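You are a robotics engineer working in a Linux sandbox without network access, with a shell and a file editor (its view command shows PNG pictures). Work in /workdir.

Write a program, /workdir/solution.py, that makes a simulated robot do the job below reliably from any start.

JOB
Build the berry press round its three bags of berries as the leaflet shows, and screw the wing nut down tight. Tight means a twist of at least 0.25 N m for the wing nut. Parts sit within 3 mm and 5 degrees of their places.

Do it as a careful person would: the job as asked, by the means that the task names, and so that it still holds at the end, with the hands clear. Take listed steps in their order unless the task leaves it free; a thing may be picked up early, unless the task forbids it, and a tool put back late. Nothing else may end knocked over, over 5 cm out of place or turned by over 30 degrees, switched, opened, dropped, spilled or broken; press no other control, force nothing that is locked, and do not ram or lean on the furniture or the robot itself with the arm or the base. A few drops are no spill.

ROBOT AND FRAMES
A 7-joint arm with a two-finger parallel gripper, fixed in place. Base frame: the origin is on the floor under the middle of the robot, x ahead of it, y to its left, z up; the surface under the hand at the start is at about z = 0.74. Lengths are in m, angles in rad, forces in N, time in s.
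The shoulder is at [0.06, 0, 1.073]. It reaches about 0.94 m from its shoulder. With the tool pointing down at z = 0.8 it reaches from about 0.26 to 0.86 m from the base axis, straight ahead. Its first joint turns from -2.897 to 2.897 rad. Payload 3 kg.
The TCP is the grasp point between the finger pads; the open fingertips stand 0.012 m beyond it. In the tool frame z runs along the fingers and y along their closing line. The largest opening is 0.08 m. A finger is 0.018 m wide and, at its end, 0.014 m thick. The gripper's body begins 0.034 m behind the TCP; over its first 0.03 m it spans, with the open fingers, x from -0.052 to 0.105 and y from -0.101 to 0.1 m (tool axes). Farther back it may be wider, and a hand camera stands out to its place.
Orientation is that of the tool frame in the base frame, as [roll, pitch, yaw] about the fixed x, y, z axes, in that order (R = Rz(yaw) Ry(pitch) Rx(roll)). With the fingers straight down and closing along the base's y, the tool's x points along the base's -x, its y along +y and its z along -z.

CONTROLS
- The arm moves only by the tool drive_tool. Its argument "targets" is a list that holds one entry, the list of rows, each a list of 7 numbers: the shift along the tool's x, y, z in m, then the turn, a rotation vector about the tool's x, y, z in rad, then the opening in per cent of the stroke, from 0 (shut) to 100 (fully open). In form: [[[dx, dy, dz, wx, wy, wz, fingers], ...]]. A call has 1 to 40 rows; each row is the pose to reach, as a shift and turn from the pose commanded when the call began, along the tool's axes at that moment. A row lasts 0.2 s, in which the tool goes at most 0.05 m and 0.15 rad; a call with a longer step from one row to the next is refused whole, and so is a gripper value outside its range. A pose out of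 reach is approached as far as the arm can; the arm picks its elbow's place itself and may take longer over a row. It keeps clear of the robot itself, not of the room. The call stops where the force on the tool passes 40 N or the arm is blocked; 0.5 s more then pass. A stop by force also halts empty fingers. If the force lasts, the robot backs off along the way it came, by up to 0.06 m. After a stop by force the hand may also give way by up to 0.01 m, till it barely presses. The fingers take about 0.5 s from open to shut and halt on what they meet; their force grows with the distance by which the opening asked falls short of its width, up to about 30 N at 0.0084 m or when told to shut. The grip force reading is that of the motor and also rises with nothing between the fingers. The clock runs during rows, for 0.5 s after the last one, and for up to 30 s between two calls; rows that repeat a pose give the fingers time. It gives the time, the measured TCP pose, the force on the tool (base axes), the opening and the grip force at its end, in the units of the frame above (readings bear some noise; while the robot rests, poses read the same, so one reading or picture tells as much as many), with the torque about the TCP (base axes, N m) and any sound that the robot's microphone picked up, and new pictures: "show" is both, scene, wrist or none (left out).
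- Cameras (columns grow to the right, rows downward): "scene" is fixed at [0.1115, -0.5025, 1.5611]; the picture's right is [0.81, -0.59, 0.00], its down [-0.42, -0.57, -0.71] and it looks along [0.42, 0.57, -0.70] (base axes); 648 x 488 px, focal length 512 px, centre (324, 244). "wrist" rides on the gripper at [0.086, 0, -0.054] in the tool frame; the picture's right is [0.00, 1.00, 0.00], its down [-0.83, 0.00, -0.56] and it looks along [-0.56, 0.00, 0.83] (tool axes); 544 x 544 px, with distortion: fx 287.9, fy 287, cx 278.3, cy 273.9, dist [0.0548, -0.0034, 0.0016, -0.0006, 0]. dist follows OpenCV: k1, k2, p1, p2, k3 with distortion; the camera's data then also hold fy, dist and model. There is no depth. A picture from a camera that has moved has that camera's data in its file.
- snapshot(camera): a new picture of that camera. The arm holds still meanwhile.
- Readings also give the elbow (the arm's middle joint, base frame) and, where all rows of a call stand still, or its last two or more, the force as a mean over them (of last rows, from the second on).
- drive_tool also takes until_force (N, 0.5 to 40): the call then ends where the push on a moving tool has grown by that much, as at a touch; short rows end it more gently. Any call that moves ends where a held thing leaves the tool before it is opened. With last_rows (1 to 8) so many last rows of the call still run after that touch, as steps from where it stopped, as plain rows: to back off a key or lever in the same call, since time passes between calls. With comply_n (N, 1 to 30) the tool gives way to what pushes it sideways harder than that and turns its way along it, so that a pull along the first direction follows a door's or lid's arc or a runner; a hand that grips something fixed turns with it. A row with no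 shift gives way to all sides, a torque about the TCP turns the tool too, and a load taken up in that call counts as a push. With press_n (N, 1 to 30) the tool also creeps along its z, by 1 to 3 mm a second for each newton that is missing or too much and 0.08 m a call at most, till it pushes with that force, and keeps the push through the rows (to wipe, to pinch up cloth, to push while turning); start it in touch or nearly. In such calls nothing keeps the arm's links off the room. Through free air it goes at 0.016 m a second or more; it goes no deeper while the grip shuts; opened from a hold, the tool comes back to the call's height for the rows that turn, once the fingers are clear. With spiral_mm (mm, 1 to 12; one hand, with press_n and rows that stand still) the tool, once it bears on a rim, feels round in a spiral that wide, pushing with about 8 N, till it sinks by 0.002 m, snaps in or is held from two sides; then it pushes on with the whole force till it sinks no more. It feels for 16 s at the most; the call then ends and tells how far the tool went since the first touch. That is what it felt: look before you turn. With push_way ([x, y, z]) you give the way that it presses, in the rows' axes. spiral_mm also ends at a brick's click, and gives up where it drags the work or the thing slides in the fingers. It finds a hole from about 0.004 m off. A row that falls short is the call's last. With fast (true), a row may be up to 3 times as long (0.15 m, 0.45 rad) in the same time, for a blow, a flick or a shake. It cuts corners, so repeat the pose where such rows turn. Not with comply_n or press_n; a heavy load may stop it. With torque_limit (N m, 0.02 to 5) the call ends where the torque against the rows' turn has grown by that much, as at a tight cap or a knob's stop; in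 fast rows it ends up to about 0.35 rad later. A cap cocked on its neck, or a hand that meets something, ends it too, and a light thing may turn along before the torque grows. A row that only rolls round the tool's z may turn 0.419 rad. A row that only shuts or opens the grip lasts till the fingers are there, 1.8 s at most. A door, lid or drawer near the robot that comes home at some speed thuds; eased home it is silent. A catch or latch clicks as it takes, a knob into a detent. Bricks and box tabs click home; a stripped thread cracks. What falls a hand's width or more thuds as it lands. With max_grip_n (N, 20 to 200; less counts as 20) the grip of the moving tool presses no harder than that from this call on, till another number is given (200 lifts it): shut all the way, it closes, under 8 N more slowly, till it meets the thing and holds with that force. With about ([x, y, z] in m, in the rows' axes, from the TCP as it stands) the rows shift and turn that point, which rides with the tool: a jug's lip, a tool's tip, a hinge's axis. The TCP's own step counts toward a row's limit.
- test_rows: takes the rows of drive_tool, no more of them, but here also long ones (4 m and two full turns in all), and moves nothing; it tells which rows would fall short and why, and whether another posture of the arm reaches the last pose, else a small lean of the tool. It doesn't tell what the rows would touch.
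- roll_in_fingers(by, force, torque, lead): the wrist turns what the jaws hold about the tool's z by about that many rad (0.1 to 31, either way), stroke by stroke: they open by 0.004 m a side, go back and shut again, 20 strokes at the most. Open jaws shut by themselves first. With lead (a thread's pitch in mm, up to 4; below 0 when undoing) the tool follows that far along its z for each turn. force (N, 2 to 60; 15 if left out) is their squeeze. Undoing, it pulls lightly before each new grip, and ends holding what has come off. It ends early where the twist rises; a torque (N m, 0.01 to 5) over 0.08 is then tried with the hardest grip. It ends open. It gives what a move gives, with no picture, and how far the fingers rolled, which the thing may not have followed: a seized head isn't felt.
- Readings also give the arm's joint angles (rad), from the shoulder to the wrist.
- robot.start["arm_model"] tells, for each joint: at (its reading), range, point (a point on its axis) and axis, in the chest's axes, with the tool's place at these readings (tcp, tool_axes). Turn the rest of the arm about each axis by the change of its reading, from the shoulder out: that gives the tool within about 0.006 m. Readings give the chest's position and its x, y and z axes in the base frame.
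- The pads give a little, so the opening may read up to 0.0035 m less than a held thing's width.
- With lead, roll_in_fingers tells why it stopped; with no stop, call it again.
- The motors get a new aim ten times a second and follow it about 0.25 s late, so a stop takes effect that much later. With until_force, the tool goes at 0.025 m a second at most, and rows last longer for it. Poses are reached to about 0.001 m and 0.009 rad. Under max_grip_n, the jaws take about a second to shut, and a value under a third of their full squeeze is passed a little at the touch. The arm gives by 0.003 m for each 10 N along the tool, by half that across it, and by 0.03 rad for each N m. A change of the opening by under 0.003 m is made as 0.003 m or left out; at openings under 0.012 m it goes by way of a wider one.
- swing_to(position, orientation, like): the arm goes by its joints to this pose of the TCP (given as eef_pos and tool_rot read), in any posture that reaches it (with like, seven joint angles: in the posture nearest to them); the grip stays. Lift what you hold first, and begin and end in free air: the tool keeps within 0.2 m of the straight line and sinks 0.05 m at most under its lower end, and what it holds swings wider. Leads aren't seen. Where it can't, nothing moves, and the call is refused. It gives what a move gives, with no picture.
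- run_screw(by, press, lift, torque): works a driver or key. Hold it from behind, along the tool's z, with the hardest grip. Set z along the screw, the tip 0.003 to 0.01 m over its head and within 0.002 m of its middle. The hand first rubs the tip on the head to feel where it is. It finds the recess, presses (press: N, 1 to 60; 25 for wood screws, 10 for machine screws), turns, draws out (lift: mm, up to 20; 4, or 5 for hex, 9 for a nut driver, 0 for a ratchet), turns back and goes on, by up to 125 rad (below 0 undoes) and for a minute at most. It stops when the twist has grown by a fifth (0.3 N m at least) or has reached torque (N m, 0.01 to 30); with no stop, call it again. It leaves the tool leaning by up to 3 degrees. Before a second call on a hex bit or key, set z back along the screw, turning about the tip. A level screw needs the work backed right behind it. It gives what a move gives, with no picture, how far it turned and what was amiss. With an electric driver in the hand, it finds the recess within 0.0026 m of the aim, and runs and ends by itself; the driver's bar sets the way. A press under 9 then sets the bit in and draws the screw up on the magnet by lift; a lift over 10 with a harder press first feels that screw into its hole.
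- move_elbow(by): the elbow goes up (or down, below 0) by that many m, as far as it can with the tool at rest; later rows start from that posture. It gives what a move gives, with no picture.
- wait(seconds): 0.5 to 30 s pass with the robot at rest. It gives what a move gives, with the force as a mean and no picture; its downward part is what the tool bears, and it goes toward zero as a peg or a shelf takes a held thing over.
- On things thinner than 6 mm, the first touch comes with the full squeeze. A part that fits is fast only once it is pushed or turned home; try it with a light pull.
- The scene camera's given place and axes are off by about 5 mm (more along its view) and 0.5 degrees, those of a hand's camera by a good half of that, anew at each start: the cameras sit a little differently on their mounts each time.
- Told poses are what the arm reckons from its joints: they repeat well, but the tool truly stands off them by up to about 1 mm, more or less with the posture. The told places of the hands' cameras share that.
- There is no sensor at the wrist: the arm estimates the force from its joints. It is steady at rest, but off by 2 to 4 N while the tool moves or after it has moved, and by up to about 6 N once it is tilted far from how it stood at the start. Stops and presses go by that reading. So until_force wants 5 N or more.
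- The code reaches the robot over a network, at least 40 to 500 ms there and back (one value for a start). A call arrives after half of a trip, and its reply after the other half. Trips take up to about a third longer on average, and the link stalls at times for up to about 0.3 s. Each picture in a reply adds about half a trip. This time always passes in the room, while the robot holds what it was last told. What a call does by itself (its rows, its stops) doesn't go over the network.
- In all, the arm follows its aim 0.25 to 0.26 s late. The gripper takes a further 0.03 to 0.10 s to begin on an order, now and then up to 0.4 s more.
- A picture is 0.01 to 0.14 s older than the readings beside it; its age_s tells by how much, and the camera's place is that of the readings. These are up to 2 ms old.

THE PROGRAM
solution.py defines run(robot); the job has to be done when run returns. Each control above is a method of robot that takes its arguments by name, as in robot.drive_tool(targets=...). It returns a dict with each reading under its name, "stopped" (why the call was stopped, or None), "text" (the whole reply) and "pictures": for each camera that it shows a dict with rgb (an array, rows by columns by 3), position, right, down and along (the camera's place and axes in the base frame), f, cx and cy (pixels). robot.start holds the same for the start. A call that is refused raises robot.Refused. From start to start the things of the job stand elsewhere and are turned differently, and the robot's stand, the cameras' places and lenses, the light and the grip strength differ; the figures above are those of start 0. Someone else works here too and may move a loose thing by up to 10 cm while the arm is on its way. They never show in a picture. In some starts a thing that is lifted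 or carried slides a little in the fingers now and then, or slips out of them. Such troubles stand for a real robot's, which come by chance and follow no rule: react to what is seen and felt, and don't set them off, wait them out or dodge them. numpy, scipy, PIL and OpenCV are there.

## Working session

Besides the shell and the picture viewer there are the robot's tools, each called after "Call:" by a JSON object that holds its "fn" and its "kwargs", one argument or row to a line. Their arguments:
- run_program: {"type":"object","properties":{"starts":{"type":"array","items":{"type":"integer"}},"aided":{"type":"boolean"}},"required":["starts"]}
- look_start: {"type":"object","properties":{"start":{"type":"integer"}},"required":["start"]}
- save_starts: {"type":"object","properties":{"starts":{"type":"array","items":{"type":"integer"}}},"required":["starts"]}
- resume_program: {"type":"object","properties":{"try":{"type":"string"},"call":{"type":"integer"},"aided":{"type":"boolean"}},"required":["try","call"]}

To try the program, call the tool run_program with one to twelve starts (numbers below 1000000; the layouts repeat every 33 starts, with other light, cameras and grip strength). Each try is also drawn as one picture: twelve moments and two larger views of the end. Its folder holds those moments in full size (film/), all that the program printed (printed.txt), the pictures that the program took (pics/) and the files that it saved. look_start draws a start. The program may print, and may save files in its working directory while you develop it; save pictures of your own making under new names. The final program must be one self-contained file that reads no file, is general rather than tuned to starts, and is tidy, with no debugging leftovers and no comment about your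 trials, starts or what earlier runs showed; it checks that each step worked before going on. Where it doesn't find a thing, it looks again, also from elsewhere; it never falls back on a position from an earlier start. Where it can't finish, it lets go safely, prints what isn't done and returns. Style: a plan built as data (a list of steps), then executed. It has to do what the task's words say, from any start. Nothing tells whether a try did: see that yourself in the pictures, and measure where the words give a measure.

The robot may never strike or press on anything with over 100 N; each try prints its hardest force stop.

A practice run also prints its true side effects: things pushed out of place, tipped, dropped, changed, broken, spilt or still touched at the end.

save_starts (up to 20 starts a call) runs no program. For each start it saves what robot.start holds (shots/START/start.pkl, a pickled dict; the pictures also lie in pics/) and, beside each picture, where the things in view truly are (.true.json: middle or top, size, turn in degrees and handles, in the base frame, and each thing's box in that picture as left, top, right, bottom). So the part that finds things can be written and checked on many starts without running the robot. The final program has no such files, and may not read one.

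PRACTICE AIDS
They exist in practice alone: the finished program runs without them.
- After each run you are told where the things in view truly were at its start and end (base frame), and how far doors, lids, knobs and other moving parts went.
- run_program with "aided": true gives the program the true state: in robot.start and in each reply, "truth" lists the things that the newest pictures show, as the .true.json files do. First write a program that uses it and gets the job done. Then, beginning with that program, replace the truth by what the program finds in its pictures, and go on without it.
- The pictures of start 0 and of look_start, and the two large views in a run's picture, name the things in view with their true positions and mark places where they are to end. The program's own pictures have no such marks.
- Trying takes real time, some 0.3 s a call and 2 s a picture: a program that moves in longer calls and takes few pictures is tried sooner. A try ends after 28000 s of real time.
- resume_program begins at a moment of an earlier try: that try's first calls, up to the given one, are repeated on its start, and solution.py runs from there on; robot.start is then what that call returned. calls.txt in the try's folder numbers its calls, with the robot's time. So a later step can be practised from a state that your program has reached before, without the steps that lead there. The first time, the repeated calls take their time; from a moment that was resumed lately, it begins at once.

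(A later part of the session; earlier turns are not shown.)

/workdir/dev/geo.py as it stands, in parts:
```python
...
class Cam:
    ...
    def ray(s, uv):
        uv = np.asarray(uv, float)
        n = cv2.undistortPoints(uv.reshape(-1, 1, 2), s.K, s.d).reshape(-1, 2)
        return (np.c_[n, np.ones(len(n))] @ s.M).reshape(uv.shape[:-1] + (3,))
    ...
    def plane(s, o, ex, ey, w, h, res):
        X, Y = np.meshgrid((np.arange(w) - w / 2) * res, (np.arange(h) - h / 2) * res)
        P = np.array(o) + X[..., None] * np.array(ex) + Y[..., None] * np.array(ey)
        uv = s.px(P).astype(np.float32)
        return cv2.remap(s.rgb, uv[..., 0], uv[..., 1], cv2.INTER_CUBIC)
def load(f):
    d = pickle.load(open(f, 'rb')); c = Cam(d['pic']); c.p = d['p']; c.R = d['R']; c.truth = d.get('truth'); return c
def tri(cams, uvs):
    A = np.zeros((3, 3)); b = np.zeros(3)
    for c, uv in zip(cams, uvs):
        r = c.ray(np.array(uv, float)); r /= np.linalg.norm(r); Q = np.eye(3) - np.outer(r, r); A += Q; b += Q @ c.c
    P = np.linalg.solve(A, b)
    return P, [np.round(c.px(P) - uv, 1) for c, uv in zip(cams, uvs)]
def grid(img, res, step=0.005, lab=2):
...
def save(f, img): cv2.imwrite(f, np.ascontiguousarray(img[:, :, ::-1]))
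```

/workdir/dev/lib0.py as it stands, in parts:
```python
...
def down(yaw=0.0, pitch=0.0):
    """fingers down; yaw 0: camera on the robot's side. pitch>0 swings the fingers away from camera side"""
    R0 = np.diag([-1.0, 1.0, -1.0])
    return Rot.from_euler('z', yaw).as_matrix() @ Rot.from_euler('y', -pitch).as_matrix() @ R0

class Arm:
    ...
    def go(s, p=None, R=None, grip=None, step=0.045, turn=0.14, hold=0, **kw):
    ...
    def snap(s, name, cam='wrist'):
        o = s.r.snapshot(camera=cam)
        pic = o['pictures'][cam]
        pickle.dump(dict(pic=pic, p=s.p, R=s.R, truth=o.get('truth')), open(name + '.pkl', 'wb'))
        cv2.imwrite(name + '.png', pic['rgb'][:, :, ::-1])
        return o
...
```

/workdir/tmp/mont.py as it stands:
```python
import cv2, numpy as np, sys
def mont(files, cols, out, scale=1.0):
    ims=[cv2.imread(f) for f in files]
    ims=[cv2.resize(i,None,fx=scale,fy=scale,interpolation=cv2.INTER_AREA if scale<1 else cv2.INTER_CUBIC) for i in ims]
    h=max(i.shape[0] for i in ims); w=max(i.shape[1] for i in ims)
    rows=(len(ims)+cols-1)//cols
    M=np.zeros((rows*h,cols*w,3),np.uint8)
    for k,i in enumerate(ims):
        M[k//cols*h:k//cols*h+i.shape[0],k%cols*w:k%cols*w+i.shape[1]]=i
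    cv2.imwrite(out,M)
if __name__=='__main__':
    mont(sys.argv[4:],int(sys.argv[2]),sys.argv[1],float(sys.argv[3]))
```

View /workdir/tmp/m1.png

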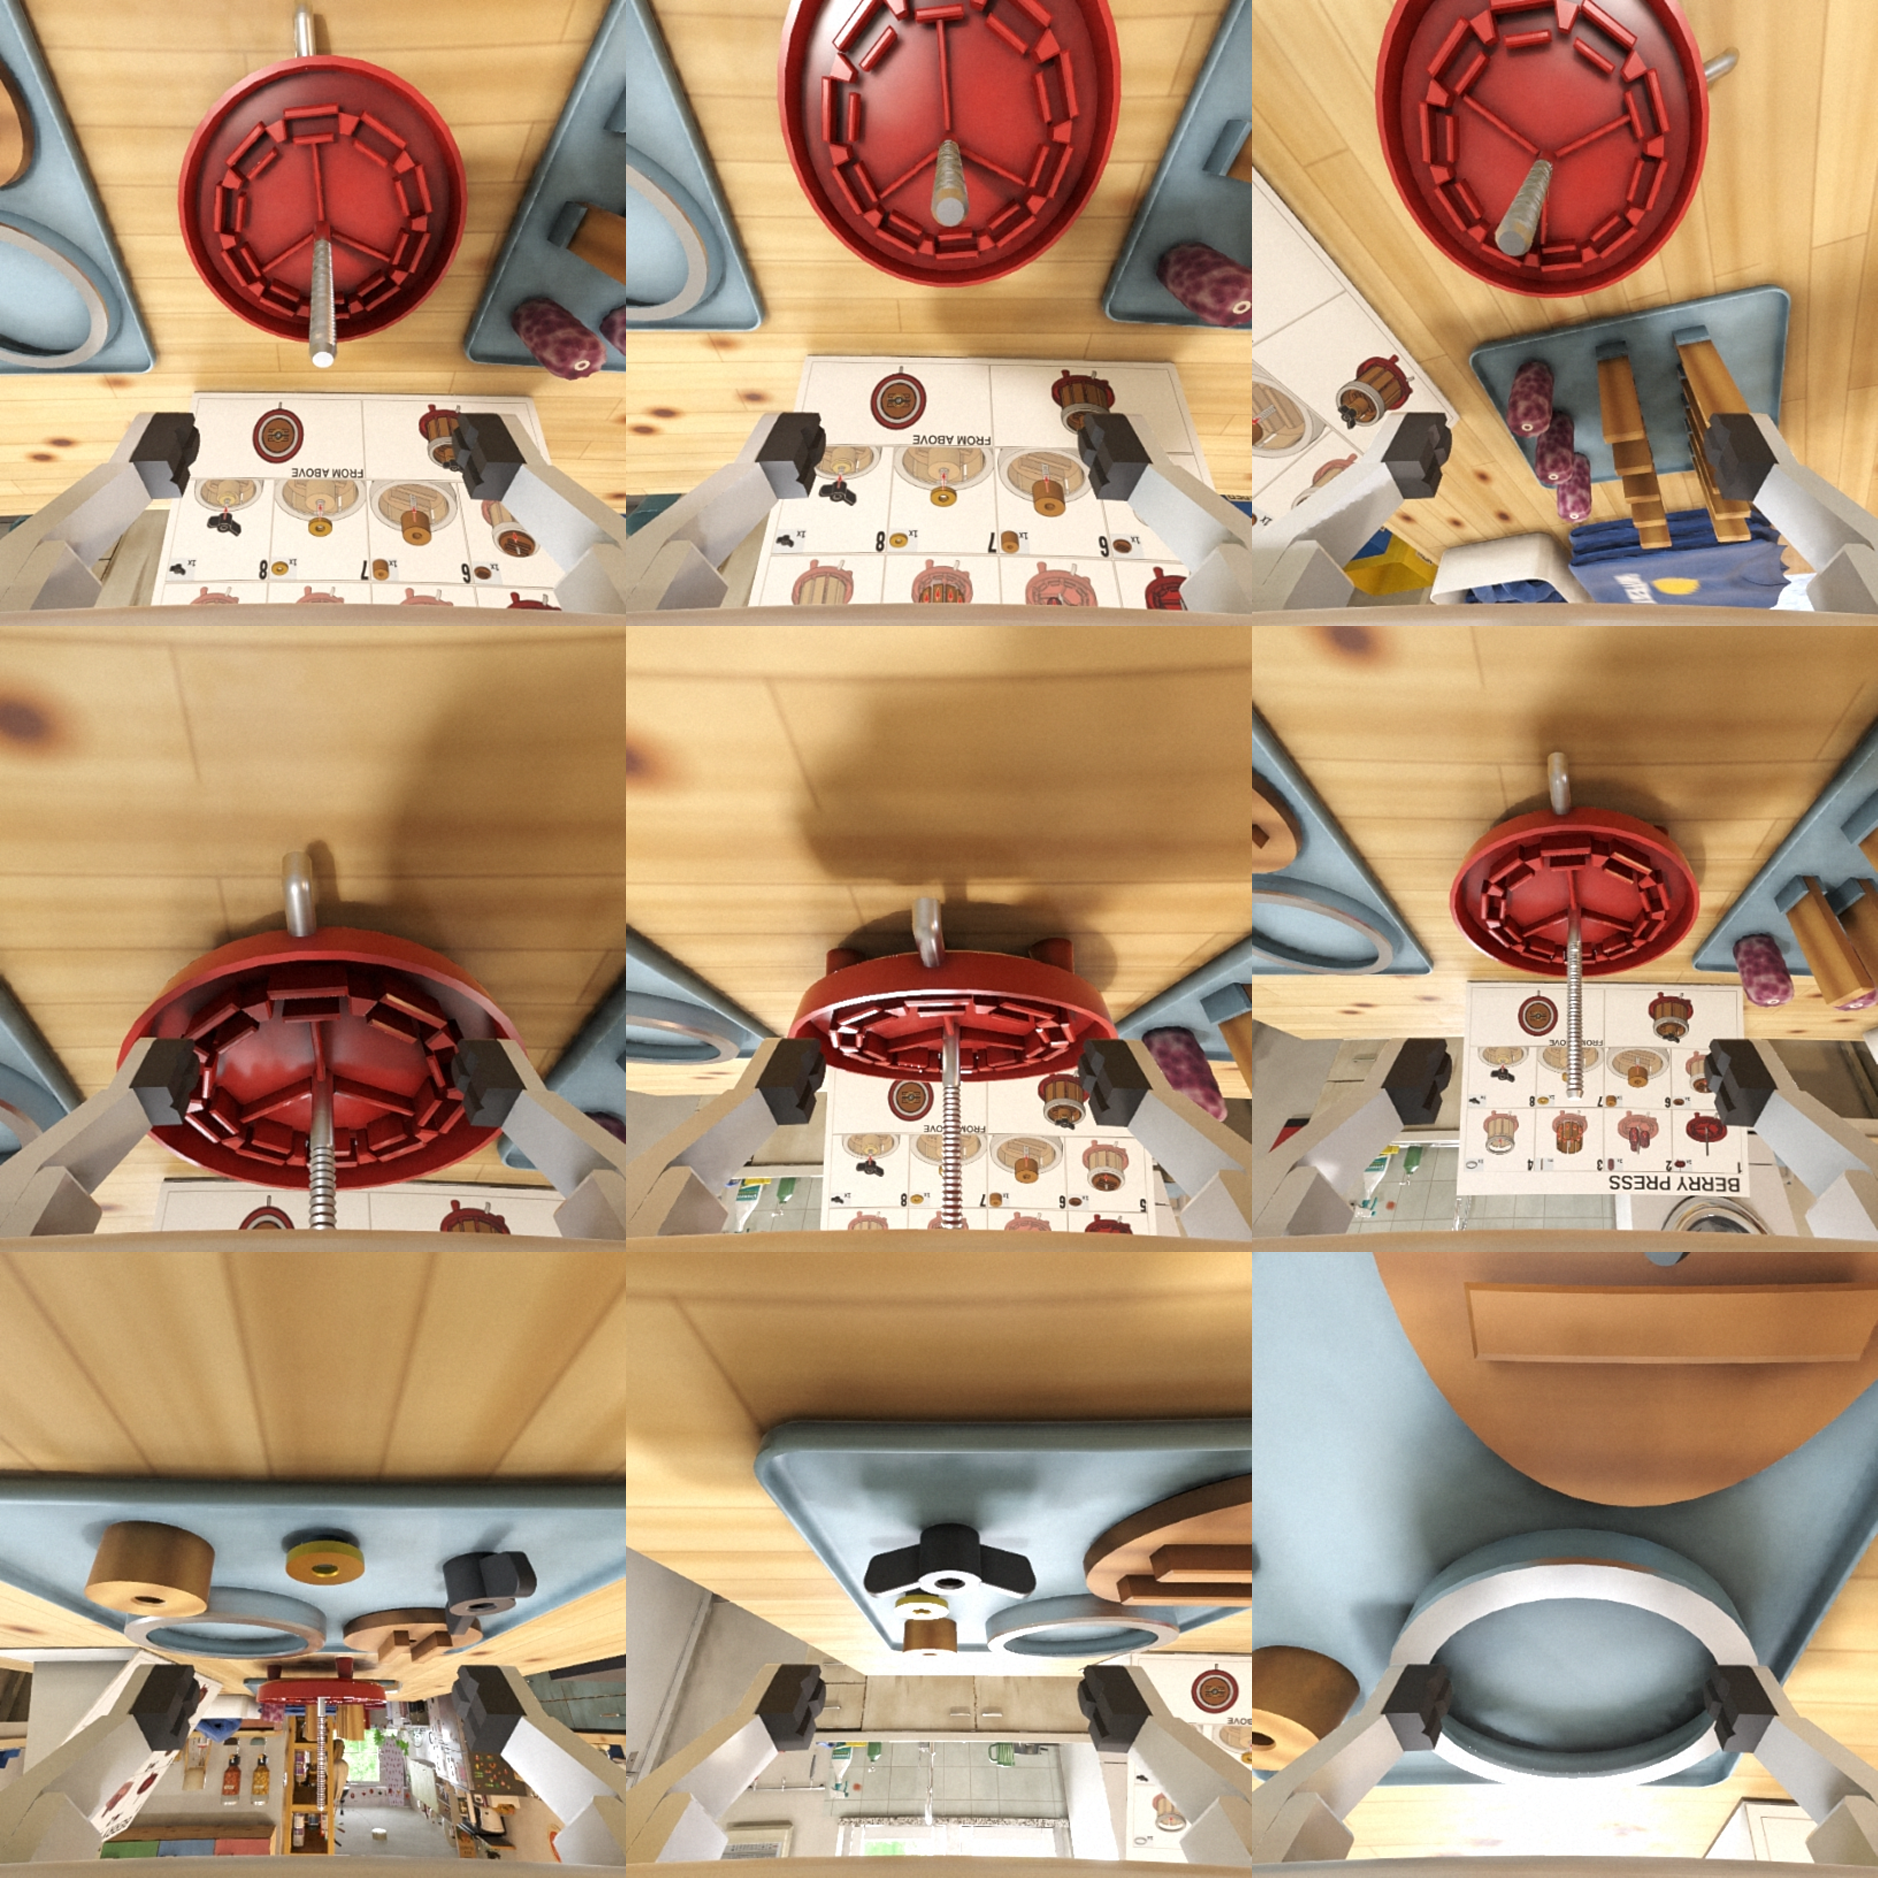

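```bash
cd /workdir/dev; cat > ../tmp/t1.py <<'E'
import sys; sys.path.insert(0,'/workdir/dev')
from geo import *
R='/workdir/runs/005_start0/'
cs=[load(R+f'pan{i}.pkl') for i in range(5)]+[load('/workdir/runs/004_start0/pan1.pkl')]
s=1.15
print(tri(cs[:3],[np.array(u)/s for u in [(322.5,358),(950-626,210),(1510-1252,241)]]))
c0=np.array([0.614,0.092])
def edges(c,z):
    im=c.plane([*c0,z],[0,-1,0],[-1,0,0],480,480,0.0005).astype(np.float32)
    g=np.log(im[...,0]+10); g=cv2.GaussianBlur(g,(0,0),1.2)
    return np.hypot(cv2.Sobel(g,-1,1,0),cv2.Sobel(g,-1,0,1))
X,Y=np.meshgrid((np.arange(480)-240)*.5,(np.arange(480)-240)*.5); r=np.hypot(X,Y)
for z in np.arange(0.770,0.812,0.002):
    E=[edges(cs[i],z) for i in (0,2,3,4,5)]
    out=[]
    for a,b in((15,45),(55,82),(95,110)):
        m=(r>a)&(r<b); C=np.corrcoef([np.minimum(e[m],1) for e in E]); out.append(round((C.sum()-5)/20,3))
    print(round(z,3),out)
E
python3 ../tmp/t1.py
```

```text
(array([0.61689214, 0.09354847, 0.93239628]), [array([-0.6, -1.1]), array([-1.2, -0.9]), array([-1. ,  2.7])])
0.77 [np.float64(0.503), np.float64(0.143), np.float64(0.033)]
0.772 [np.float64(0.498), np.float64(0.146), np.float64(0.04)]
0.774 [np.float64(0.492), np.float64(0.152), np.float64(0.054)]
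0.776 [np.float64(0.493), np.float64(0.153), np.float64(0.065)]
0.778 [np.float64(0.491), np.float64(0.151), np.float64(0.068)]
0.78 [np.float64(0.468), np.float64(0.158), np.float64(0.066)]
0.782 [np.float64(0.437), np.float64(0.174), np.float64(0.079)]
0.784 [np.float64(0.421), np.float64(0.195), np.float64(0.109)]
0.786 [np.float64(0.418), np.float64(0.22), np.float64(0.129)]
0.788 [np.float64(0.408), np.float64(0.254), np.float64(0.137)]
0.79 [np.float64(0.387), np.float64(0.296), np.float64(0.163)]
0.792 [np.float64(0.368), np.float64(0.313), np.float64(0.215)]
0.794 [np.float64(0.351), np.float64(0.278), np.float64(0.281)]
0.796 [np.float64(0.334), np.float64(0.215), np.float64(0.33)]
0.798 [np.float64(0.321), np.float64(0.162), np.float64(0.325)]
0.8 [np.float64(0.31), np.float64(0.131), np.float64(0.282)]
0.802 [np.float64(0.291), np.float64(0.112), np.float64(0.248)]
0.804 [np.float64(0.266), np.float64(0.097), np.float64(0.237)]
0.806 [np.float64(0.241), np.float64(0.088), np.float64(0.208)]
0.808 [np.float64(0.217), np.float64(0.086), np.float64(0.171)]
0.81 [np.float64(0.2), np.float64(0.084), np.float64(0.14)]
0.812 [np.float64(0.188), np.float64(0.08), np.float64(0.106)]
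```

```bash
cd /workdir/dev; cat > ba.py <<'E'
import sys; sys.path.insert(0,'/workdir/dev')
from geo import *
from scipy.optimize import least_squares
from scipy.spatial.transform import Rotation as Rot
def corrected(c,x):
    """x: shift (tool axes) and turn (tool axes) of the camera on its mount"""
    import copy
    d=copy.copy(c); d.c=c.c+c.R@x[:3]; d.M=c.M@(c.R@Rot.from_rotvec(x[3:6]).as_matrix()@c.R.T).T; return d
def matches(cs):
    sift=cv2.SIFT_create(contrastThreshold=0.015,enable_precise_upscale=True); F=[]
    for c in cs:
        g=cv2.cvtColor(c.rgb,cv2.COLOR_RGB2GRAY); m=np.full(g.shape,255,np.uint8); m[350:,:190]=0; m[350:,370:]=0; m[515:]=0
        k,d=sift.detectAndCompute(g,m); F.append((np.array([q.pt for q in k]),d))
    M=[]
    for i in range(len(cs)):
        for j in range(i):
            if np.linalg.norm(cs[i].c-cs[j].c)<0.02: continue
            mm=[a for a,b in cv2.BFMatcher().knnMatch(F[i][1],F[j][1],k=2) if a.distance<0.7*b.distance]
            if len(mm)<8: continue
            M.append((i,j,F[i][0][[a.queryIdx for a in mm]],F[j][0][[a.trainIdx for a in mm]]))
    return M
def res(x,cs,M):
    d=[corrected(c,x) for c in cs]; out=[]
    for i,j,u,v in M:
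        a=d[i].ray(u); b=d[j].ray(v); a/=np.linalg.norm(a,axis=1)[:,None]; b/=np.linalg.norm(b,axis=1)[:,None]
        t=d[j].c-d[i].c; t/=np.linalg.norm(t)
        na=np.cross(t,a); nb=np.cross(t,b)
        out.append(288*(na*b).sum(1)/np.sqrt((na**2).sum(1)+(nb**2).sum(1)))
    return np.concatenate(out)
if __name__=='__main__':
    import glob
    cs=[load(f) for f in sorted(glob.glob('/workdir/runs/00[45]_start0/*.pkl')) if 'pan8' not in f]
    M=matches(cs); x=np.zeros(6); print(len(M),np.median(abs(res(x,cs,M))))
    for sc in (3,1,0.4):
        x=least_squares(res,x,args=(cs,M),loss='cauchy',f_scale=sc,x_scale=0.001).x
        r=res(x,cs,M); print(np.round(x*1000,2),len(r),np.median(abs(r)))
    np.save('/workdir/tmp/x0.npy',x)
    c=cs[0]; print('nominal',c.R.T@(c.c-c.p),c.M@c.R)
    for c in cs[::5]: print(np.round(c.R.T@(c.c-c.p),5),np.round(c.M@c.R,4)[2])
E
python3 ba.py; python3 -c "
import pickle,numpy as np
for s in (1,2,3,4):
    d=pickle.load(open(f'../shots/{s}/start.pkl','rb')); w=d['pictures']['wrist']; print(w['f'],w['fy'],w['cx'],w['cy'],w['dist'],w['position']-d['eef_pos'],w['along'])
"
```

```text
384 7.720419859760838
[-0.15 -2.06 -1.79  2.1   1.34  1.34] 12724 7.626945140664789
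[-0.11 -1.96 -1.24  2.29  1.14  1.28] 12724 7.692395539536873
[-0.09 -1.92 -1.1   2.37  1.08  1.24] 12724 7.678940139671299
nominal [ 0.08612712  0.00076616 -0.05359414] [[-5.53317019e-04  9.99999759e-01  4.19112206e-04]
 [-8.27566456e-01 -2.22630597e-04 -5.61367714e-01]
 [-5.61367486e-01 -6.57457514e-04  8.27566380e-01]]
[ 0.08613  0.00077 -0.05359] [-5.614e-01 -7.000e-04  8.276e-01]
[ 0.08559  0.00028 -0.05423] [-0.5621 -0.0021  0.8271]
[ 0.08603  0.00059 -0.05425] [-5.618e-01 -7.000e-04  8.273e-01]
[ 0.0863   0.00093 -0.05386] [-0.5622  0.0017  0.827 ]
[ 8.536e-02  5.000e-05 -5.363e-02] [-5.625e-01 -1.000e-04  8.268e-01]
[ 0.08598  0.00035 -0.05383] [-0.562  -0.0018  0.8272]
[ 0.08582  0.00069 -0.05386] [-5.619e-01 -8.000e-04  8.272e-01]
287.9 287.0 278.3 273.9 [ 0.0548 -0.0034  0.0016 -0.0006  0.    ] [-0.0859 -0.0008  0.0537] [ 5.606e-01 -4.000e-04 -8.282e-01]
287.9 287.0 278.3 273.9 [ 0.0548 -0.0034  0.0016 -0.0006  0.    ] [-0.0865  0.0007  0.0539] [ 5.614e-01  1.000e-04 -8.275e-01]
287.9 287.0 278.3 273.9 [ 0.0548 -0.0034  0.0016 -0.0006  0.    ] [-0.0859  0.0008  0.0539] [ 0.5607  0.001  -0.8279]
287.9 287.0 278.3 273.9 [ 0.0548 -0.0034  0.0016 -0.0006  0.    ] [-0.0855  0.0003  0.0538] [ 0.5615  0.0011 -0.8275]
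```

```bash
cd /workdir/dev; cat > ../tmp/t2.py <<'E'
import sys; sys.path.insert(0,'/workdir/dev')
from ba import *
import glob
fs=[f for f in sorted(glob.glob('/workdir/runs/00[45]_start0/*.pkl')) if 'pan8' not in f]
cs=[load(f) for f in fs]
M=matches(cs); x=np.load('/workdir/tmp/x0.npy')
M2=[]
for m in M:
    r=res(x,cs,[m]); k=abs(r)<2.0
    if k.sum()>=12 and k.mean()>0.5: M2.append((m[0],m[1],m[2][k],m[3][k]))
print(len(M2))
o=least_squares(res,x,args=(cs,M2),loss='cauchy',f_scale=0.4,x_scale=0.001); x=o.x
r=res(x,cs,M2); print(np.round(x*1000,2),len(r),np.median(abs(r)),np.median(abs(res(x*0,cs,M2))), np.sqrt(np.diag(np.linalg.inv(o.jac.T@o.jac)))*1000*.3)
np.save('/workdir/tmp/x0.npy',x)
for m in M2[::6]:
    r=res(x,cs,[m]); print(fs[m[0]][-20:],fs[m[1]][-20:],len(r),np.round(np.median(r),2),np.round(r.std(),2))
E
python3 ../tmp/t2.py
```

```text
81
[ 0.23 -2.48 -0.57  2.18  1.22  1.09] 4418 0.19270008012354087 0.2212434859210114 [0.10241311 0.17818631 0.10402014 0.13299559 0.11590108 0.0751359 ]
004_start0/leaf1.pkl 004_start0/leaf0.pkl 211 -0.09 0.38
/004_start0/pan2.pkl 004_start0/leaf2.pkl 70 -0.18 0.28
005_start0/leaf1.pkl 004_start0/leaf1.pkl 75 -0.11 0.29
005_start0/leaf2.pkl 005_start0/leaf1.pkl 137 0.17 0.33
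005_start0/leaf4.pkl 004_start0/leaf0.pkl 27 -0.22 0.54
005_start0/leaf5.pkl 004_start0/leaf1.pkl 22 -0.12 0.45
005_start0/leaf5.pkl 005_start0/leaf4.pkl 38 -0.0 0.34
/005_start0/pan1.pkl 004_start0/leaf0.pkl 66 0.04 0.39
/005_start0/pan2.pkl 04_start0/stave0.pkl 17 0.36 0.97
/005_start0/pan4.pkl /004_start0/pan2.pkl 52 -0.11 0.42
/005_start0/pan5.pkl /005_start0/pan4.pkl 22 0.18 0.42
/005_start0/pan6.pkl 005_start0/leaf2.pkl 18 -0.14 0.51
/005_start0/pan7.pkl 004_start0/leaf2.pkl 58 -0.21 0.25
/005_start0/pan7.pkl /005_start0/pan6.pkl 36 -0.04 0.37
```

```bash
cd /workdir/dev; cat > ../tmp/t1.py <<'E'
import sys; sys.path.insert(0,'/workdir/dev')
from ba import *
R='/workdir/runs/005_start0/'
x=np.load('/workdir/tmp/x0.npy')
cs=[load(R+f'pan{i}.pkl') for i in range(8)]+[load('/workdir/runs/004_start0/pan1.pkl')]
cs=[corrected(c,x) for c in cs]
s=1.15
P,e=tri(cs[:3],[np.array(u)/s for u in [(322.5,358),(950-626,210),(1510-1252,241)]]); print(P,e)
yaw=math.radians(185); ex=np.array([math.cos(yaw),math.sin(yaw),0]); ey=np.array([ex[1],-ex[0],0])
o=np.array([P[0],P[1],0.792])
def gam(im): return (255*(im[...,:1].repeat(3,2)*0.6+im*0.4)/255).astype(np.uint8)
ims=[grid(gam(cs[i].plane(o+ex*0.05,ex,ey,900,600,0.00013)),0.00013) for i in (8,0,1,3)]
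save('/workdir/tmp/m1.png',np.vstack([np.hstack(ims[:2]),np.hstack(ims[2:])]))
for i in (8,0,1,3): print(cs[i].c-o)
E
python3 ../tmp/t1.py
```

```text
[0.61772556 0.09124535 0.93256331] [array([0.5, 0.4]), array([0. , 2.2]), array([ 2. , -1.6])]
[-0.01658498  0.00146969  0.20848868]
[-9.06717006e-02 -2.27009827e-04  2.42067558e-01]
[-0.03114833 -0.00112917  0.24256779]
[-0.03493452  0.03233332  0.2423935 ]
```

View /workdir/tmp/m1.png

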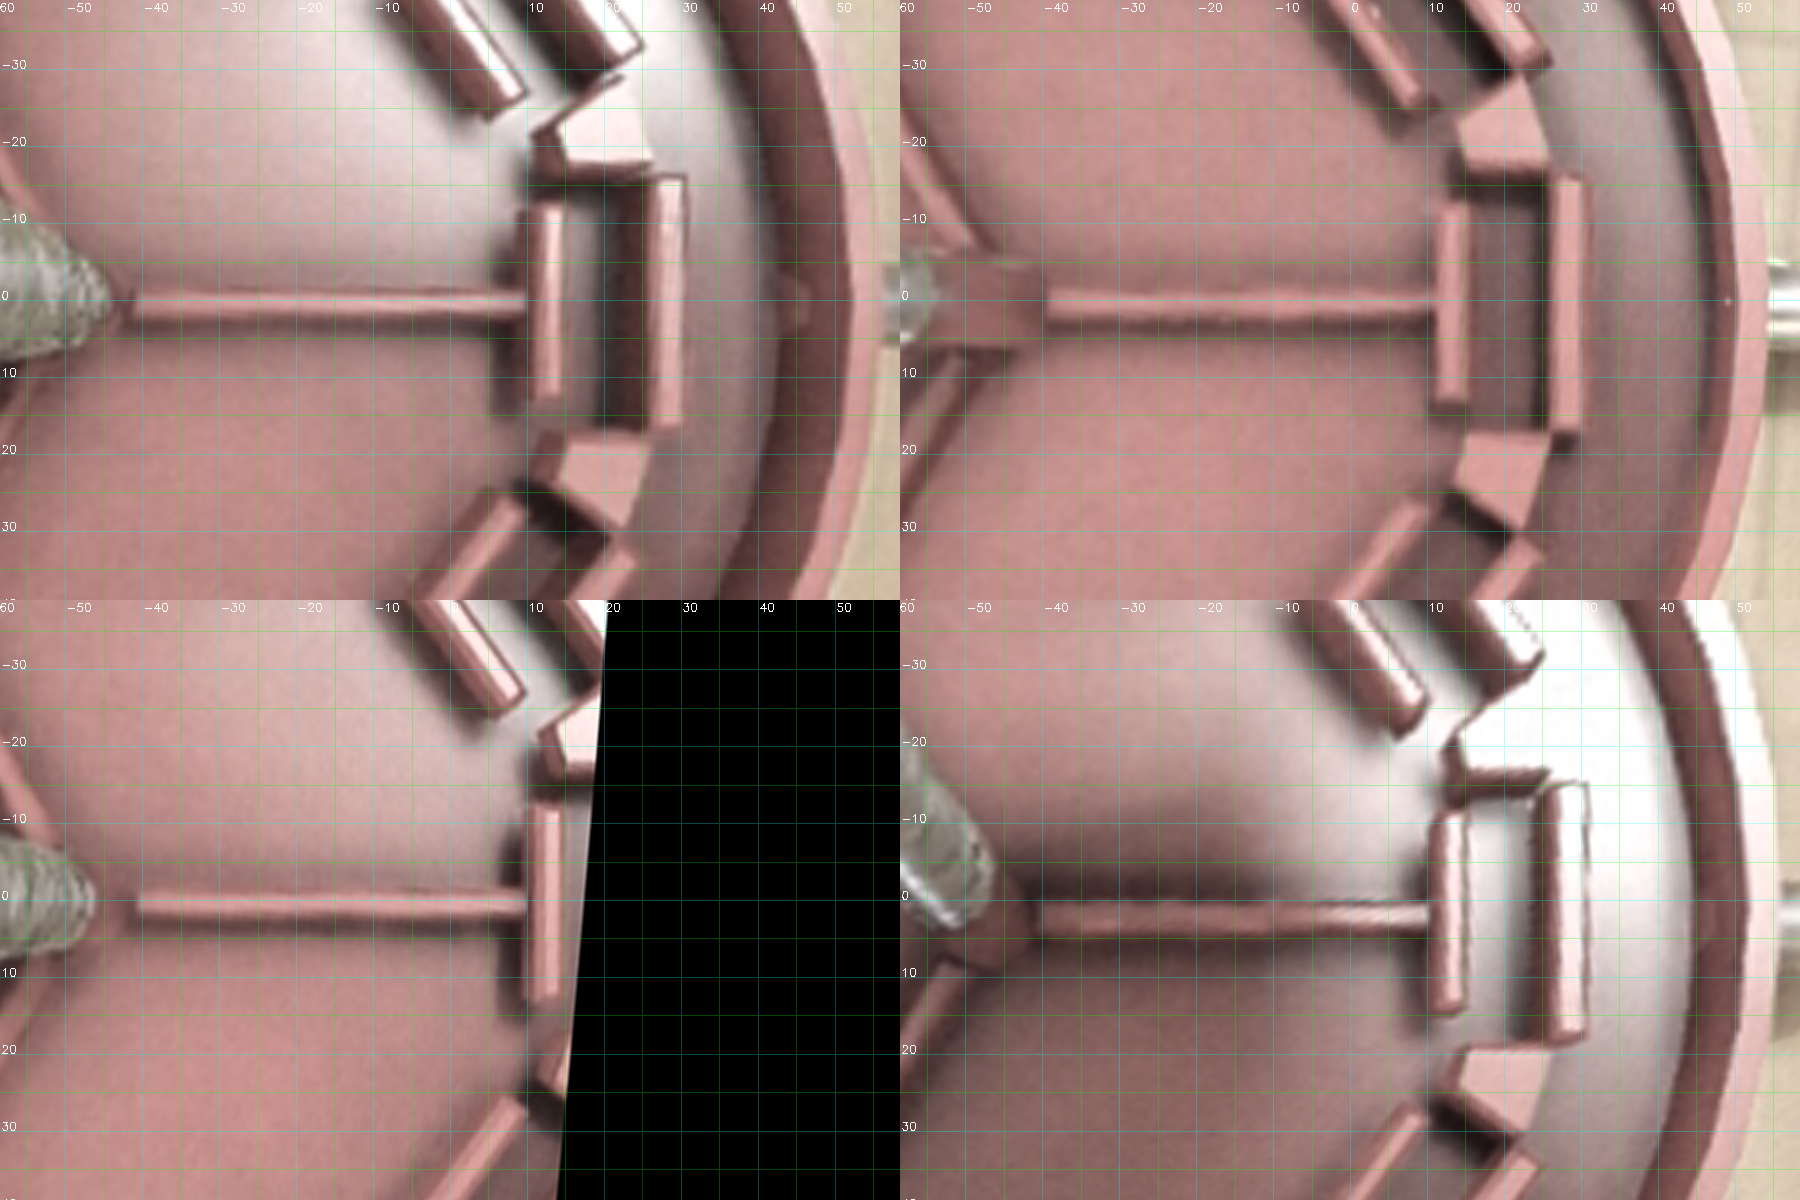

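```bash
cd /workdir; cat > tmp/dump2.py <<'E'
import json,numpy as np
out=[]
for s in range(33):
    th={}
    for c in ('scene','wrist'):
        for t in json.load(open(f'shots/{s}/pics/000_{c}.true.json'))['things']:
            th[(t['name'],tuple(t['centre']))]=t
    d=lambda n:sorted(round(float(np.hypot(c[0]-0.06,c[1])),3) for (m,c) in th if n in m)
    out.append((d('bag')[-1],s,d('bag'),d('stave')[-3:],d('pan'),d('hoop')))
for o in sorted(out)[::-1]: print(*o[1:])
E
python3 tmp/dump2.py; python3 - <<'E'
import cv2
ims=[]
for s,b in ((6,(430,0,620,130)),(1,(380,0,570,130)),(5,(480,0,648,130)),(2,(40,70,230,200)),(7,(20,20,210,150)),(4,(480,170,648,350))):
    i=cv2.imread(f'/workdir/shots/{s}/pics/000_scene.png')[b[1]:b[3],b[0]:b[2]]; cv2.imwrite(f'/workdir/tmp/h{s}.png',i)
E
python3 tmp/mont.py tmp/m1.png 3 2.6 tmp/h{6,1,5,2,7,4}.png
```

```text
24 [0.786, 0.841, 0.903] [0.795, 0.809, 0.847] [0.597] [0.585]
5 [0.798, 0.848, 0.903] [0.782, 0.805, 0.839] [0.567] [0.645]
6 [0.787, 0.841, 0.9] [0.788, 0.805, 0.841] [0.546] [0.61]
3 [0.789, 0.841, 0.899] [0.783, 0.802, 0.838] [0.592] [0.571]
19 [0.771, 0.823, 0.881] [0.766, 0.785, 0.821] [0.592] [0.569]
2 [0.779, 0.827, 0.881] [0.757, 0.782, 0.816] [0.579] [0.6]
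28 [0.796, 0.834, 0.879] [0.751, 0.778, 0.808] [0.577] [0.661]
25 [0.761, 0.815, 0.875] [0.764, 0.779, 0.817] [0.564] [0.588]
20 [0.757, 0.812, 0.873] [0.764, 0.779, 0.816] [0.567] [0.571]
15 [0.784, 0.822, 0.867] [0.74, 0.767, 0.796] [0.609] [0.734]
17 [0.741, 0.801, 0.865] [0.766, 0.774, 0.812] [0.467] [0.579]
13 [0.745, 0.793, 0.848] [0.727, 0.75, 0.785] [0.497] [0.582]
22 [0.773, 0.805, 0.845] [0.719, 0.743, 0.769] [0.631] [0.716]
27 [0.756, 0.796, 0.844] [0.715, 0.744, 0.775] [0.557] [0.653]
1 [0.742, 0.789, 0.844] [0.724, 0.747, 0.781] [0.496] [0.597]
10 [0.739, 0.787, 0.842] [0.722, 0.745, 0.78] [0.615] [0.669]
32 [0.741, 0.788, 0.841] [0.717, 0.743, 0.776] [0.549] [0.58]
31 [0.727, 0.781, 0.84] [0.73, 0.745, 0.783] [0.555] [0.569]
4 [0.744, 0.788, 0.839] [0.71, 0.739, 0.772] [0.546] [0.59]
21 [0.725, 0.778, 0.836] [0.724, 0.741, 0.778] [0.514] [0.598]
11 [0.734, 0.781, 0.836] [0.714, 0.737, 0.772] [0.508] [0.586]
0 [0.73, 0.778, 0.834] [0.714, 0.736, 0.771] [0.549] [0.664]
7 [0.713, 0.768, 0.831] [0.725, 0.737, 0.775] [0.552] [0.617]
14 [0.715, 0.77, 0.83] [0.722, 0.736, 0.774] [0.511] [0.591]
23 [0.711, 0.767, 0.829] [0.724, 0.735, 0.774] [0.544] [0.589]
9 [0.742, 0.78, 0.827] [0.698, 0.726, 0.755] [0.587] [0.654]
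18 [0.708, 0.762, 0.822] [0.713, 0.728, 0.765] [0.502] [0.588]
12 [0.712, 0.758, 0.809] [0.684, 0.71, 0.743] [0.515] [0.627]
30 [0.726, 0.762, 0.807] [0.679, 0.706, 0.734] [0.553] [0.624]
29 [0.716, 0.757, 0.806] [0.676, 0.706, 0.737] [0.544] [0.616]
26 [0.688, 0.734, 0.788] [0.666, 0.689, 0.724] [0.522] [0.616]
8 [0.696, 0.738, 0.787] [0.658, 0.687, 0.719] [0.533] [0.606]
16 [0.662, 0.711, 0.766] [0.651, 0.67, 0.706] [0.518] [0.643]
```

View /workdir/tmp/m1.png

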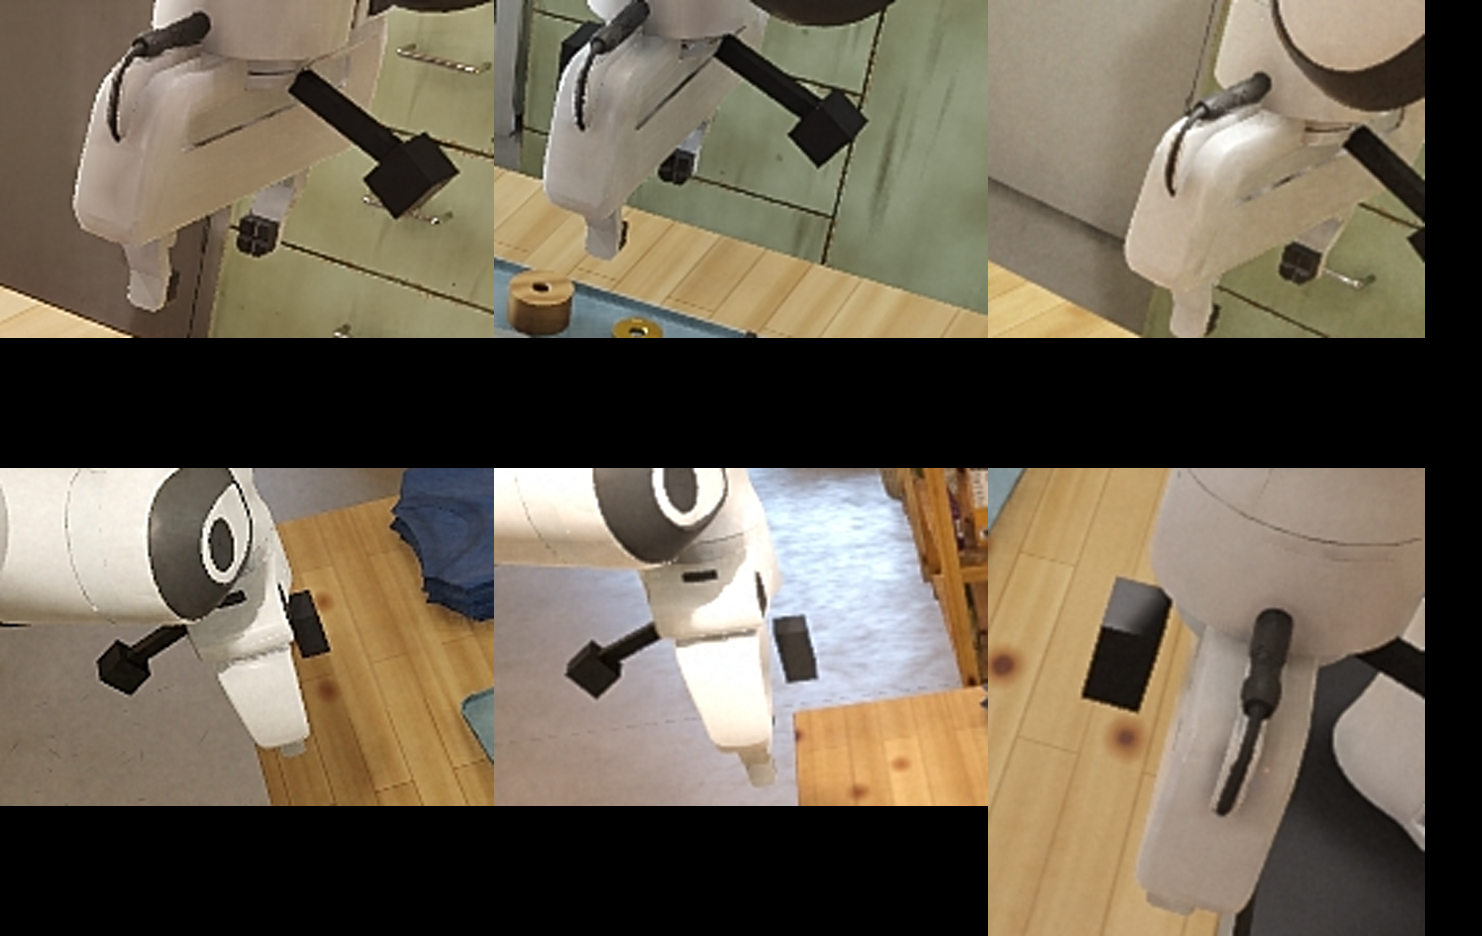

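```bash
cd /workdir; cat > dev/e3.py <<'E'
def run(robot):
    a = Arm(robot)
    def rep(t): print(t, a.last['eef_pos'], a.last['tool_rot'], a.last['stopped'])
    sc = robot.start['pictures']['scene']
    c=np.array([0.6144,0.0922,0])
    a.go([0.55,0.1,1.05],down())
    k=0
    for yaw,r,z,pitch in [(0,0.03,1.0,0),(-100,0.03,1.0,0),(0,0.03,1.0,0),(90,0.03,1.0,0),(180,0.03,1.0,0),(180,0.0,1.0,0.3),(90,0.0,1.0,-0.3),(0,0.03,1.0,-0.4),(0,-0.06,1.0,0.3)]:
        y=math.radians(yaw)
        a.go(c+[r*math.cos(y),r*math.sin(y),z],down(y,pitch),hold=2); a.snap('cal%d'%k); k+=1; rep('cal')
    a.go(c+[0,0,1.0],down(),grip=12.5)
    for x,y in [(-0.066,0),(-0.058,0),(-0.05,0),(-0.04,0),(-0.034,0),(-0.03,0),(-0.026,0),(-0.022,0),(-0.045,0.015),(-0.045,0.025),(-0.045,0.035),(-0.045,-0.025),(-0.045,-0.035),(0.022,0),(0.026,0),(0.03,0),(0.034,0),(0.04,0),(0.05,0),(0.07,0),(0.086,0),(0.105,0),(0.086,0.02),(0,0.05),(0,0.07),(0,-0.07),(0,0.09),(0,0.104),(0.02,0.07),(0.026,0.07),(0.03,0.07),(-0.026,0.07)]:
        p=c+[x,-y,0.915]
        a.go(p); a.go(p+[0,0,-0.095],until_force=6)
        print('probe',x,y,'behind %.4f'%(0.934-a.p[2]),a.last['wrist_force'],(a.last['stopped'] or '')[:40], np.round(a.p-p,4)[:2])
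        a.go(p)
    a.go(c+[0,0,1.05],grip=100)
    al=np.array(sc['along']); ri=np.array(sc['right']); dn=np.array(sc['down'])
    P=np.array(sc['position'])+al*0.42+dn*0.06
    a.go([0.4,-0.15,1.15],down())
    for k,(y,z) in enumerate([(al,dn),(ri,dn)]):
        R=np.array([np.cross(y,z),y,z]).T
        o=robot.swing_to(position=list(P),orientation=list(Rot.from_matrix(R).as_euler('xyz'))); a.last=o; a.go(hold=2); rep('hand'); a.snap('hand%d'%k,'scene')
    a.go(grip=12.5,hold=3); a.snap('hand2','scene')
E
cat dev/lib0.py dev/e3.py > solution.py
```

```text
(no output)
```

Call:
{"fn": "run_program", "kwargs": {
  "starts": [0]
}}

```text
start 0: the program ran to its end; ended at 188 s after 126 calls; force stops 5, the hardest at 93 N; side effects: none; picture: runs/006_start0/film.png
truly, at the start (base frame, m): berry press pan middle [0.601, 0.091, 0.837], turned -85.0 degrees; muslin berry bag middle [0.737, 0.487, 0.783], turned -95.0 degrees; muslin berry bag middle [0.729, 0.397, 0.783], turned -95.0 degrees; muslin berry bag middle [0.722, 0.307, 0.783], turned -95.0 degrees; press stave middle [0.558, 0.511, 0.801], turned -95.0 degrees; press stave middle [0.554, 0.461, 0.801], turned -95.0 degrees; press stave middle [0.55, 0.411, 0.801], turned -95.0 degrees; press stave middle [0.546, 0.361, 0.801], turned -95.0 degrees; press stave middle [0.542, 0.312, 0.801], turned -95.0 degrees; press stave middle [0.643, 0.504, 0.801], turned -95.0 degrees; press stave middle [0.639, 0.454, 0.801], turned -95.0 degrees; press stave middle [0.635, 0.404, 0.801], turned -95.0 degrees; press stave middle [0.631, 0.355, 0.801], turned -95.0 degrees; press stave middle [0.627, 0.305, 0.801], turned -95.0 degrees; basket hoop middle [0.694, -0.197, 0.754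], turned -91.0 degrees; pressing board middle [0.534, -0.179, 0.758], turned -91.0 degrees
truly, at the end (base frame, m): berry press pan middle [0.61, 0.063, 0.837], turned -70.0 degrees; press stave middle [0.558, 0.511, 0.801], turned -95.0 degrees; basket hoop middle [0.694, -0.197, 0.754], turned -91.0 degrees; pressing board middle [0.534, -0.179, 0.758], turned -91.0 degrees; pressing block middle [0.7, -0.334, 0.759], turned -91.0 degrees; thrust washer middle [0.615, -0.336, 0.755], turned -91.0 degrees; wing nut middle [0.53, -0.316, 0.76], turned -91.0 degrees
1.8, -1.1, 0.1] stopped in row 2: the force on the tool  [0.0002 0.0001]
probe -0.022 0 behind 0.0638 [0.7, -0.1, -1.5] stopped in row 2: the force on the tool  [0.0004 0.    ]
probe -0.045 0.015 behind 0.0448 [0.6, -0.5, -0.6] stopped in row 2: the force on the tool  [ 0.0004 -0.0006]
probe -0.045 0.025 behind 0.1141 [0.7, -0.6, 0.6]  [-0.0002 -0.0005]
probe -0.045 0.035 behind 0.1138 [-0.6, 1.6, 0.5]  [-0.0002 -0.0009]
probe -0.045 -0.025 behind 0.1143 [0.6, -1.2, -1.5]  [-0.0001 -0.0005]
probe -0.045 -0.035 behind 0.1131 [0.5, 0.2, -1.6]  [0.0002 0.    ]
probe 0.022 0 behind 0.0082 [2.8, 2.3, 0.4] stopped in row 1: the force on the tool  [-0.0012  0.0005]
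probe 0.026 0 behind 0.0241 [1.6, -1.1, -1.5] stopped in row 1: the force on the tool  [ 0.0005 -0.0046]
probe 0.03 0 behind 0.0360 [2.7, 0.0, 1.8] stopped in row 1: the force on the tool  [ 0.0011 -0.0004]
probe 0.034 0 behind 0.0489 [2.5, 1.1, -0.2] stopped in row 2: the force on the tool  [ 0.0008 -0.0005]
probe 0.04 0 behind 0.0889 [-0.5, -1.1, 1.1] stopped in row 3: the force on the tool  [ 0.0003 -0.0005]
probe 0.05 0 behind 0.1105 [1.4, -1.2, 0.7] stopped in row 3: the force on the tool  [0.001  0.0001]
probe 0.07 0 behind 0.1148 [1.0, -0.3, 0.9]  [ 0.0005 -0.0004]
probe 0.086 0 behind 0.1141 [0.7, -1.1, 1.1]  [-0.0003  0.0002]
probe 0.105 0 behind 0.1147 [1.0, -0.2, -0.6]  [ 0.     -0.0005]
probe 0.086 0.02 behind 0.0594 [-0.4, 0.4, -0.8] stopped in row 2: the force on the tool  [-0.0003  0.0004]
probe 0 0.05 behind 0.0146 [8.1, -1.5, 1.6] stopped in row 1: the force on the tool  [ 0.005 -0.001]
probe 0 0.07 behind 0.0225 [0.5, -0.5, -0.3] stopped in row 1: the force on the tool  [-0.0024  0.0027]
probe 0 -0.07 behind 0.0181 [-1.0, -0.7, 2.7] stopped in row 1: the force on the tool  [-0.0005 -0.1275]
probe 0 0.09 behind 0.0345 [-0.6, -2.0, 0.0] stopped in row 1: the force on the tool  [0.0005 0.0004]
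probe 0 0.104 behind 0.0352 [-1.2, 0.4, 4.8] stopped in row 1: the force on the tool  [ 0.0003 -0.    ]
probe 0.02 0.07 behind 0.0342 [-1.6, -0.9, 3.0] stopped in row 1: the force on the tool  [-0.0005  0.0002]
probe 0.026 0.07 behind 0.0342 [0.8, -1.1, 2.1] stopped in row 1: the force on the tool  [0.0004 0.0003]
probe 0.03 0.07 behind 0.0351 [1.8, 0.0, 0.8] stopped in row 1: the force on the tool  [ 0.0004 -0.0002]
probe -0.026 0.07 behind 0.1141 [0.6, 0.2, -0.2]  [0.0003 0.0003]
hand [0.2629, -0.296, 1.2227] [-2.363, -0.002, 2.508] None
hand [0.2629, -0.2962, 1.2227] [-3.134, 0.781, 0.944] None
```

```bash
cd /workdir; cat runs/006_start0/printed.txt | cut -c1-150
```

```text
cal [0.6435, 0.0924, 0.9997] [-3.141, 0.002, 3.141] None
cal [0.6096, 0.0629, 1.0003] [-3.14, 0.002, 1.4] None
cal [0.6442, 0.0921, 1.0001] [-3.141, -0.005, 3.138] None
cal [0.6144, 0.1219, 0.9999] [-3.138, 0.004, -1.569] None
cal [0.5839, 0.0923, 1.0002] [-3.138, 0.0, -0.004] None
cal [0.6143, 0.0929, 0.9998] [3.138, 0.298, 0.004] None
cal [0.6148, 0.0918, 1.0] [3.138, -0.305, -1.569] None
cal [0.6442, 0.0919, 1.0] [3.138, -0.399, -3.14] None
cal [0.5549, 0.0925, 1.0] [3.14, 0.3, 3.135] None
probe -0.066 0 behind 0.1138 [1.7, -1.1, 0.5]  [-0.0001  0.0002]
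probe -0.058 0 behind 0.1141 [1.5, -1.7, 0.7]  [-0.0007  0.001 ]
probe -0.05 0 behind 0.0450 [-2.3, -0.5, 0.2] stopped in row 2: the force on the tool  [0.0011 0.0004]
probe -0.04 0 behind 0.0449 [-0.4, 0.4, 2.8] stopped in row 2: the force on the tool  [0.0007 0.0003]
probe -0.034 0 behind 0.0448 [2.2, -0.7, 1.8] stopped in row 2: the force on the tool  [ 0.0006 -0.0003]
probe -0.03 0 behind 0.0448 [0.5, -0.4, 0.6] stopped in row 2: the force on the tool  [ 0.0007 -0.0004]
probe -0.026 0 behind 0.0447 [1.8, -1.1, 0.1] stopped in row 2: the force on the tool  [0.0002 0.0001]
probe -0.022 0 behind 0.0638 [0.7, -0.1, -1.5] stopped in row 2: the force on the tool  [0.0004 0.    ]
probe -0.045 0.015 behind 0.0448 [0.6, -0.5, -0.6] stopped in row 2: the force on the tool  [ 0.0004 -0.0006]
probe -0.045 0.025 behind 0.1141 [0.7, -0.6, 0.6]  [-0.0002 -0.0005]
probe -0.045 0.035 behind 0.1138 [-0.6, 1.6, 0.5]  [-0.0002 -0.0009]
probe -0.045 -0.025 behind 0.1143 [0.6, -1.2, -1.5]  [-0.0001 -0.0005]
probe -0.045 -0.035 behind 0.1131 [0.5, 0.2, -1.6]  [0.0002 0.    ]
probe 0.022 0 behind 0.0082 [2.8, 2.3, 0.4] stopped in row 1: the force on the tool  [-0.0012  0.0005]
probe 0.026 0 behind 0.0241 [1.6, -1.1, -1.5] stopped in row 1: the force on the tool  [ 0.0005 -0.0046]
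probe 0.03 0 behind 0.0360 [2.7, 0.0, 1.8] stopped in row 1: the force on the tool  [ 0.0011 -0.0004]
probe 0.034 0 behind 0.0489 [2.5, 1.1, -0.2] stopped in row 2: the force on the tool  [ 0.0008 -0.0005]
probe 0.04 0 behind 0.0889 [-0.5, -1.1, 1.1] stopped in row 3: the force on the tool  [ 0.0003 -0.0005]
probe 0.05 0 behind 0.1105 [1.4, -1.2, 0.7] stopped in row 3: the force on the tool  [0.001  0.0001]
probe 0.07 0 behind 0.1148 [1.0, -0.3, 0.9]  [ 0.0005 -0.0004]
probe 0.086 0 behind 0.1141 [0.7, -1.1, 1.1]  [-0.0003  0.0002]
probe 0.105 0 behind 0.1147 [1.0, -0.2, -0.6]  [ 0.     -0.0005]
probe 0.086 0.02 behind 0.0594 [-0.4, 0.4, -0.8] stopped in row 2: the force on the tool  [-0.0003  0.0004]
probe 0 0.05 behind 0.0146 [8.1, -1.5, 1.6] stopped in row 1: the force on the tool  [ 0.005 -0.001]
probe 0 0.07 behind 0.0225 [0.5, -0.5, -0.3] stopped in row 1: the force on the tool  [-0.0024  0.0027]
probe 0 -0.07 behind 0.0181 [-1.0, -0.7, 2.7] stopped in row 1: the force on the tool  [-0.0005 -0.1275]
probe 0 0.09 behind 0.0345 [-0.6, -2.0, 0.0] stopped in row 1: the force on the tool  [0.0005 0.0004]
probe 0 0.104 behind 0.0352 [-1.2, 0.4, 4.8] stopped in row 1: the force on the tool  [ 0.0003 -0.    ]
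probe 0.02 0.07 behind 0.0342 [-1.6, -0.9, 3.0] stopped in row 1: the force on the tool  [-0.0005  0.0002]
probe 0.026 0.07 behind 0.0342 [0.8, -1.1, 2.1] stopped in row 1: the force on the tool  [0.0004 0.0003]
probe 0.03 0.07 behind 0.0351 [1.8, 0.0, 0.8] stopped in row 1: the force on the tool  [ 0.0004 -0.0002]
probe -0.026 0.07 behind 0.1141 [0.6, 0.2, -0.2]  [0.0003 0.0003]
hand [0.2629, -0.296, 1.2227] [-2.363, -0.002, 2.508] None
hand [0.2629, -0.2962, 1.2227] [-3.134, 0.781, 0.944] None
```

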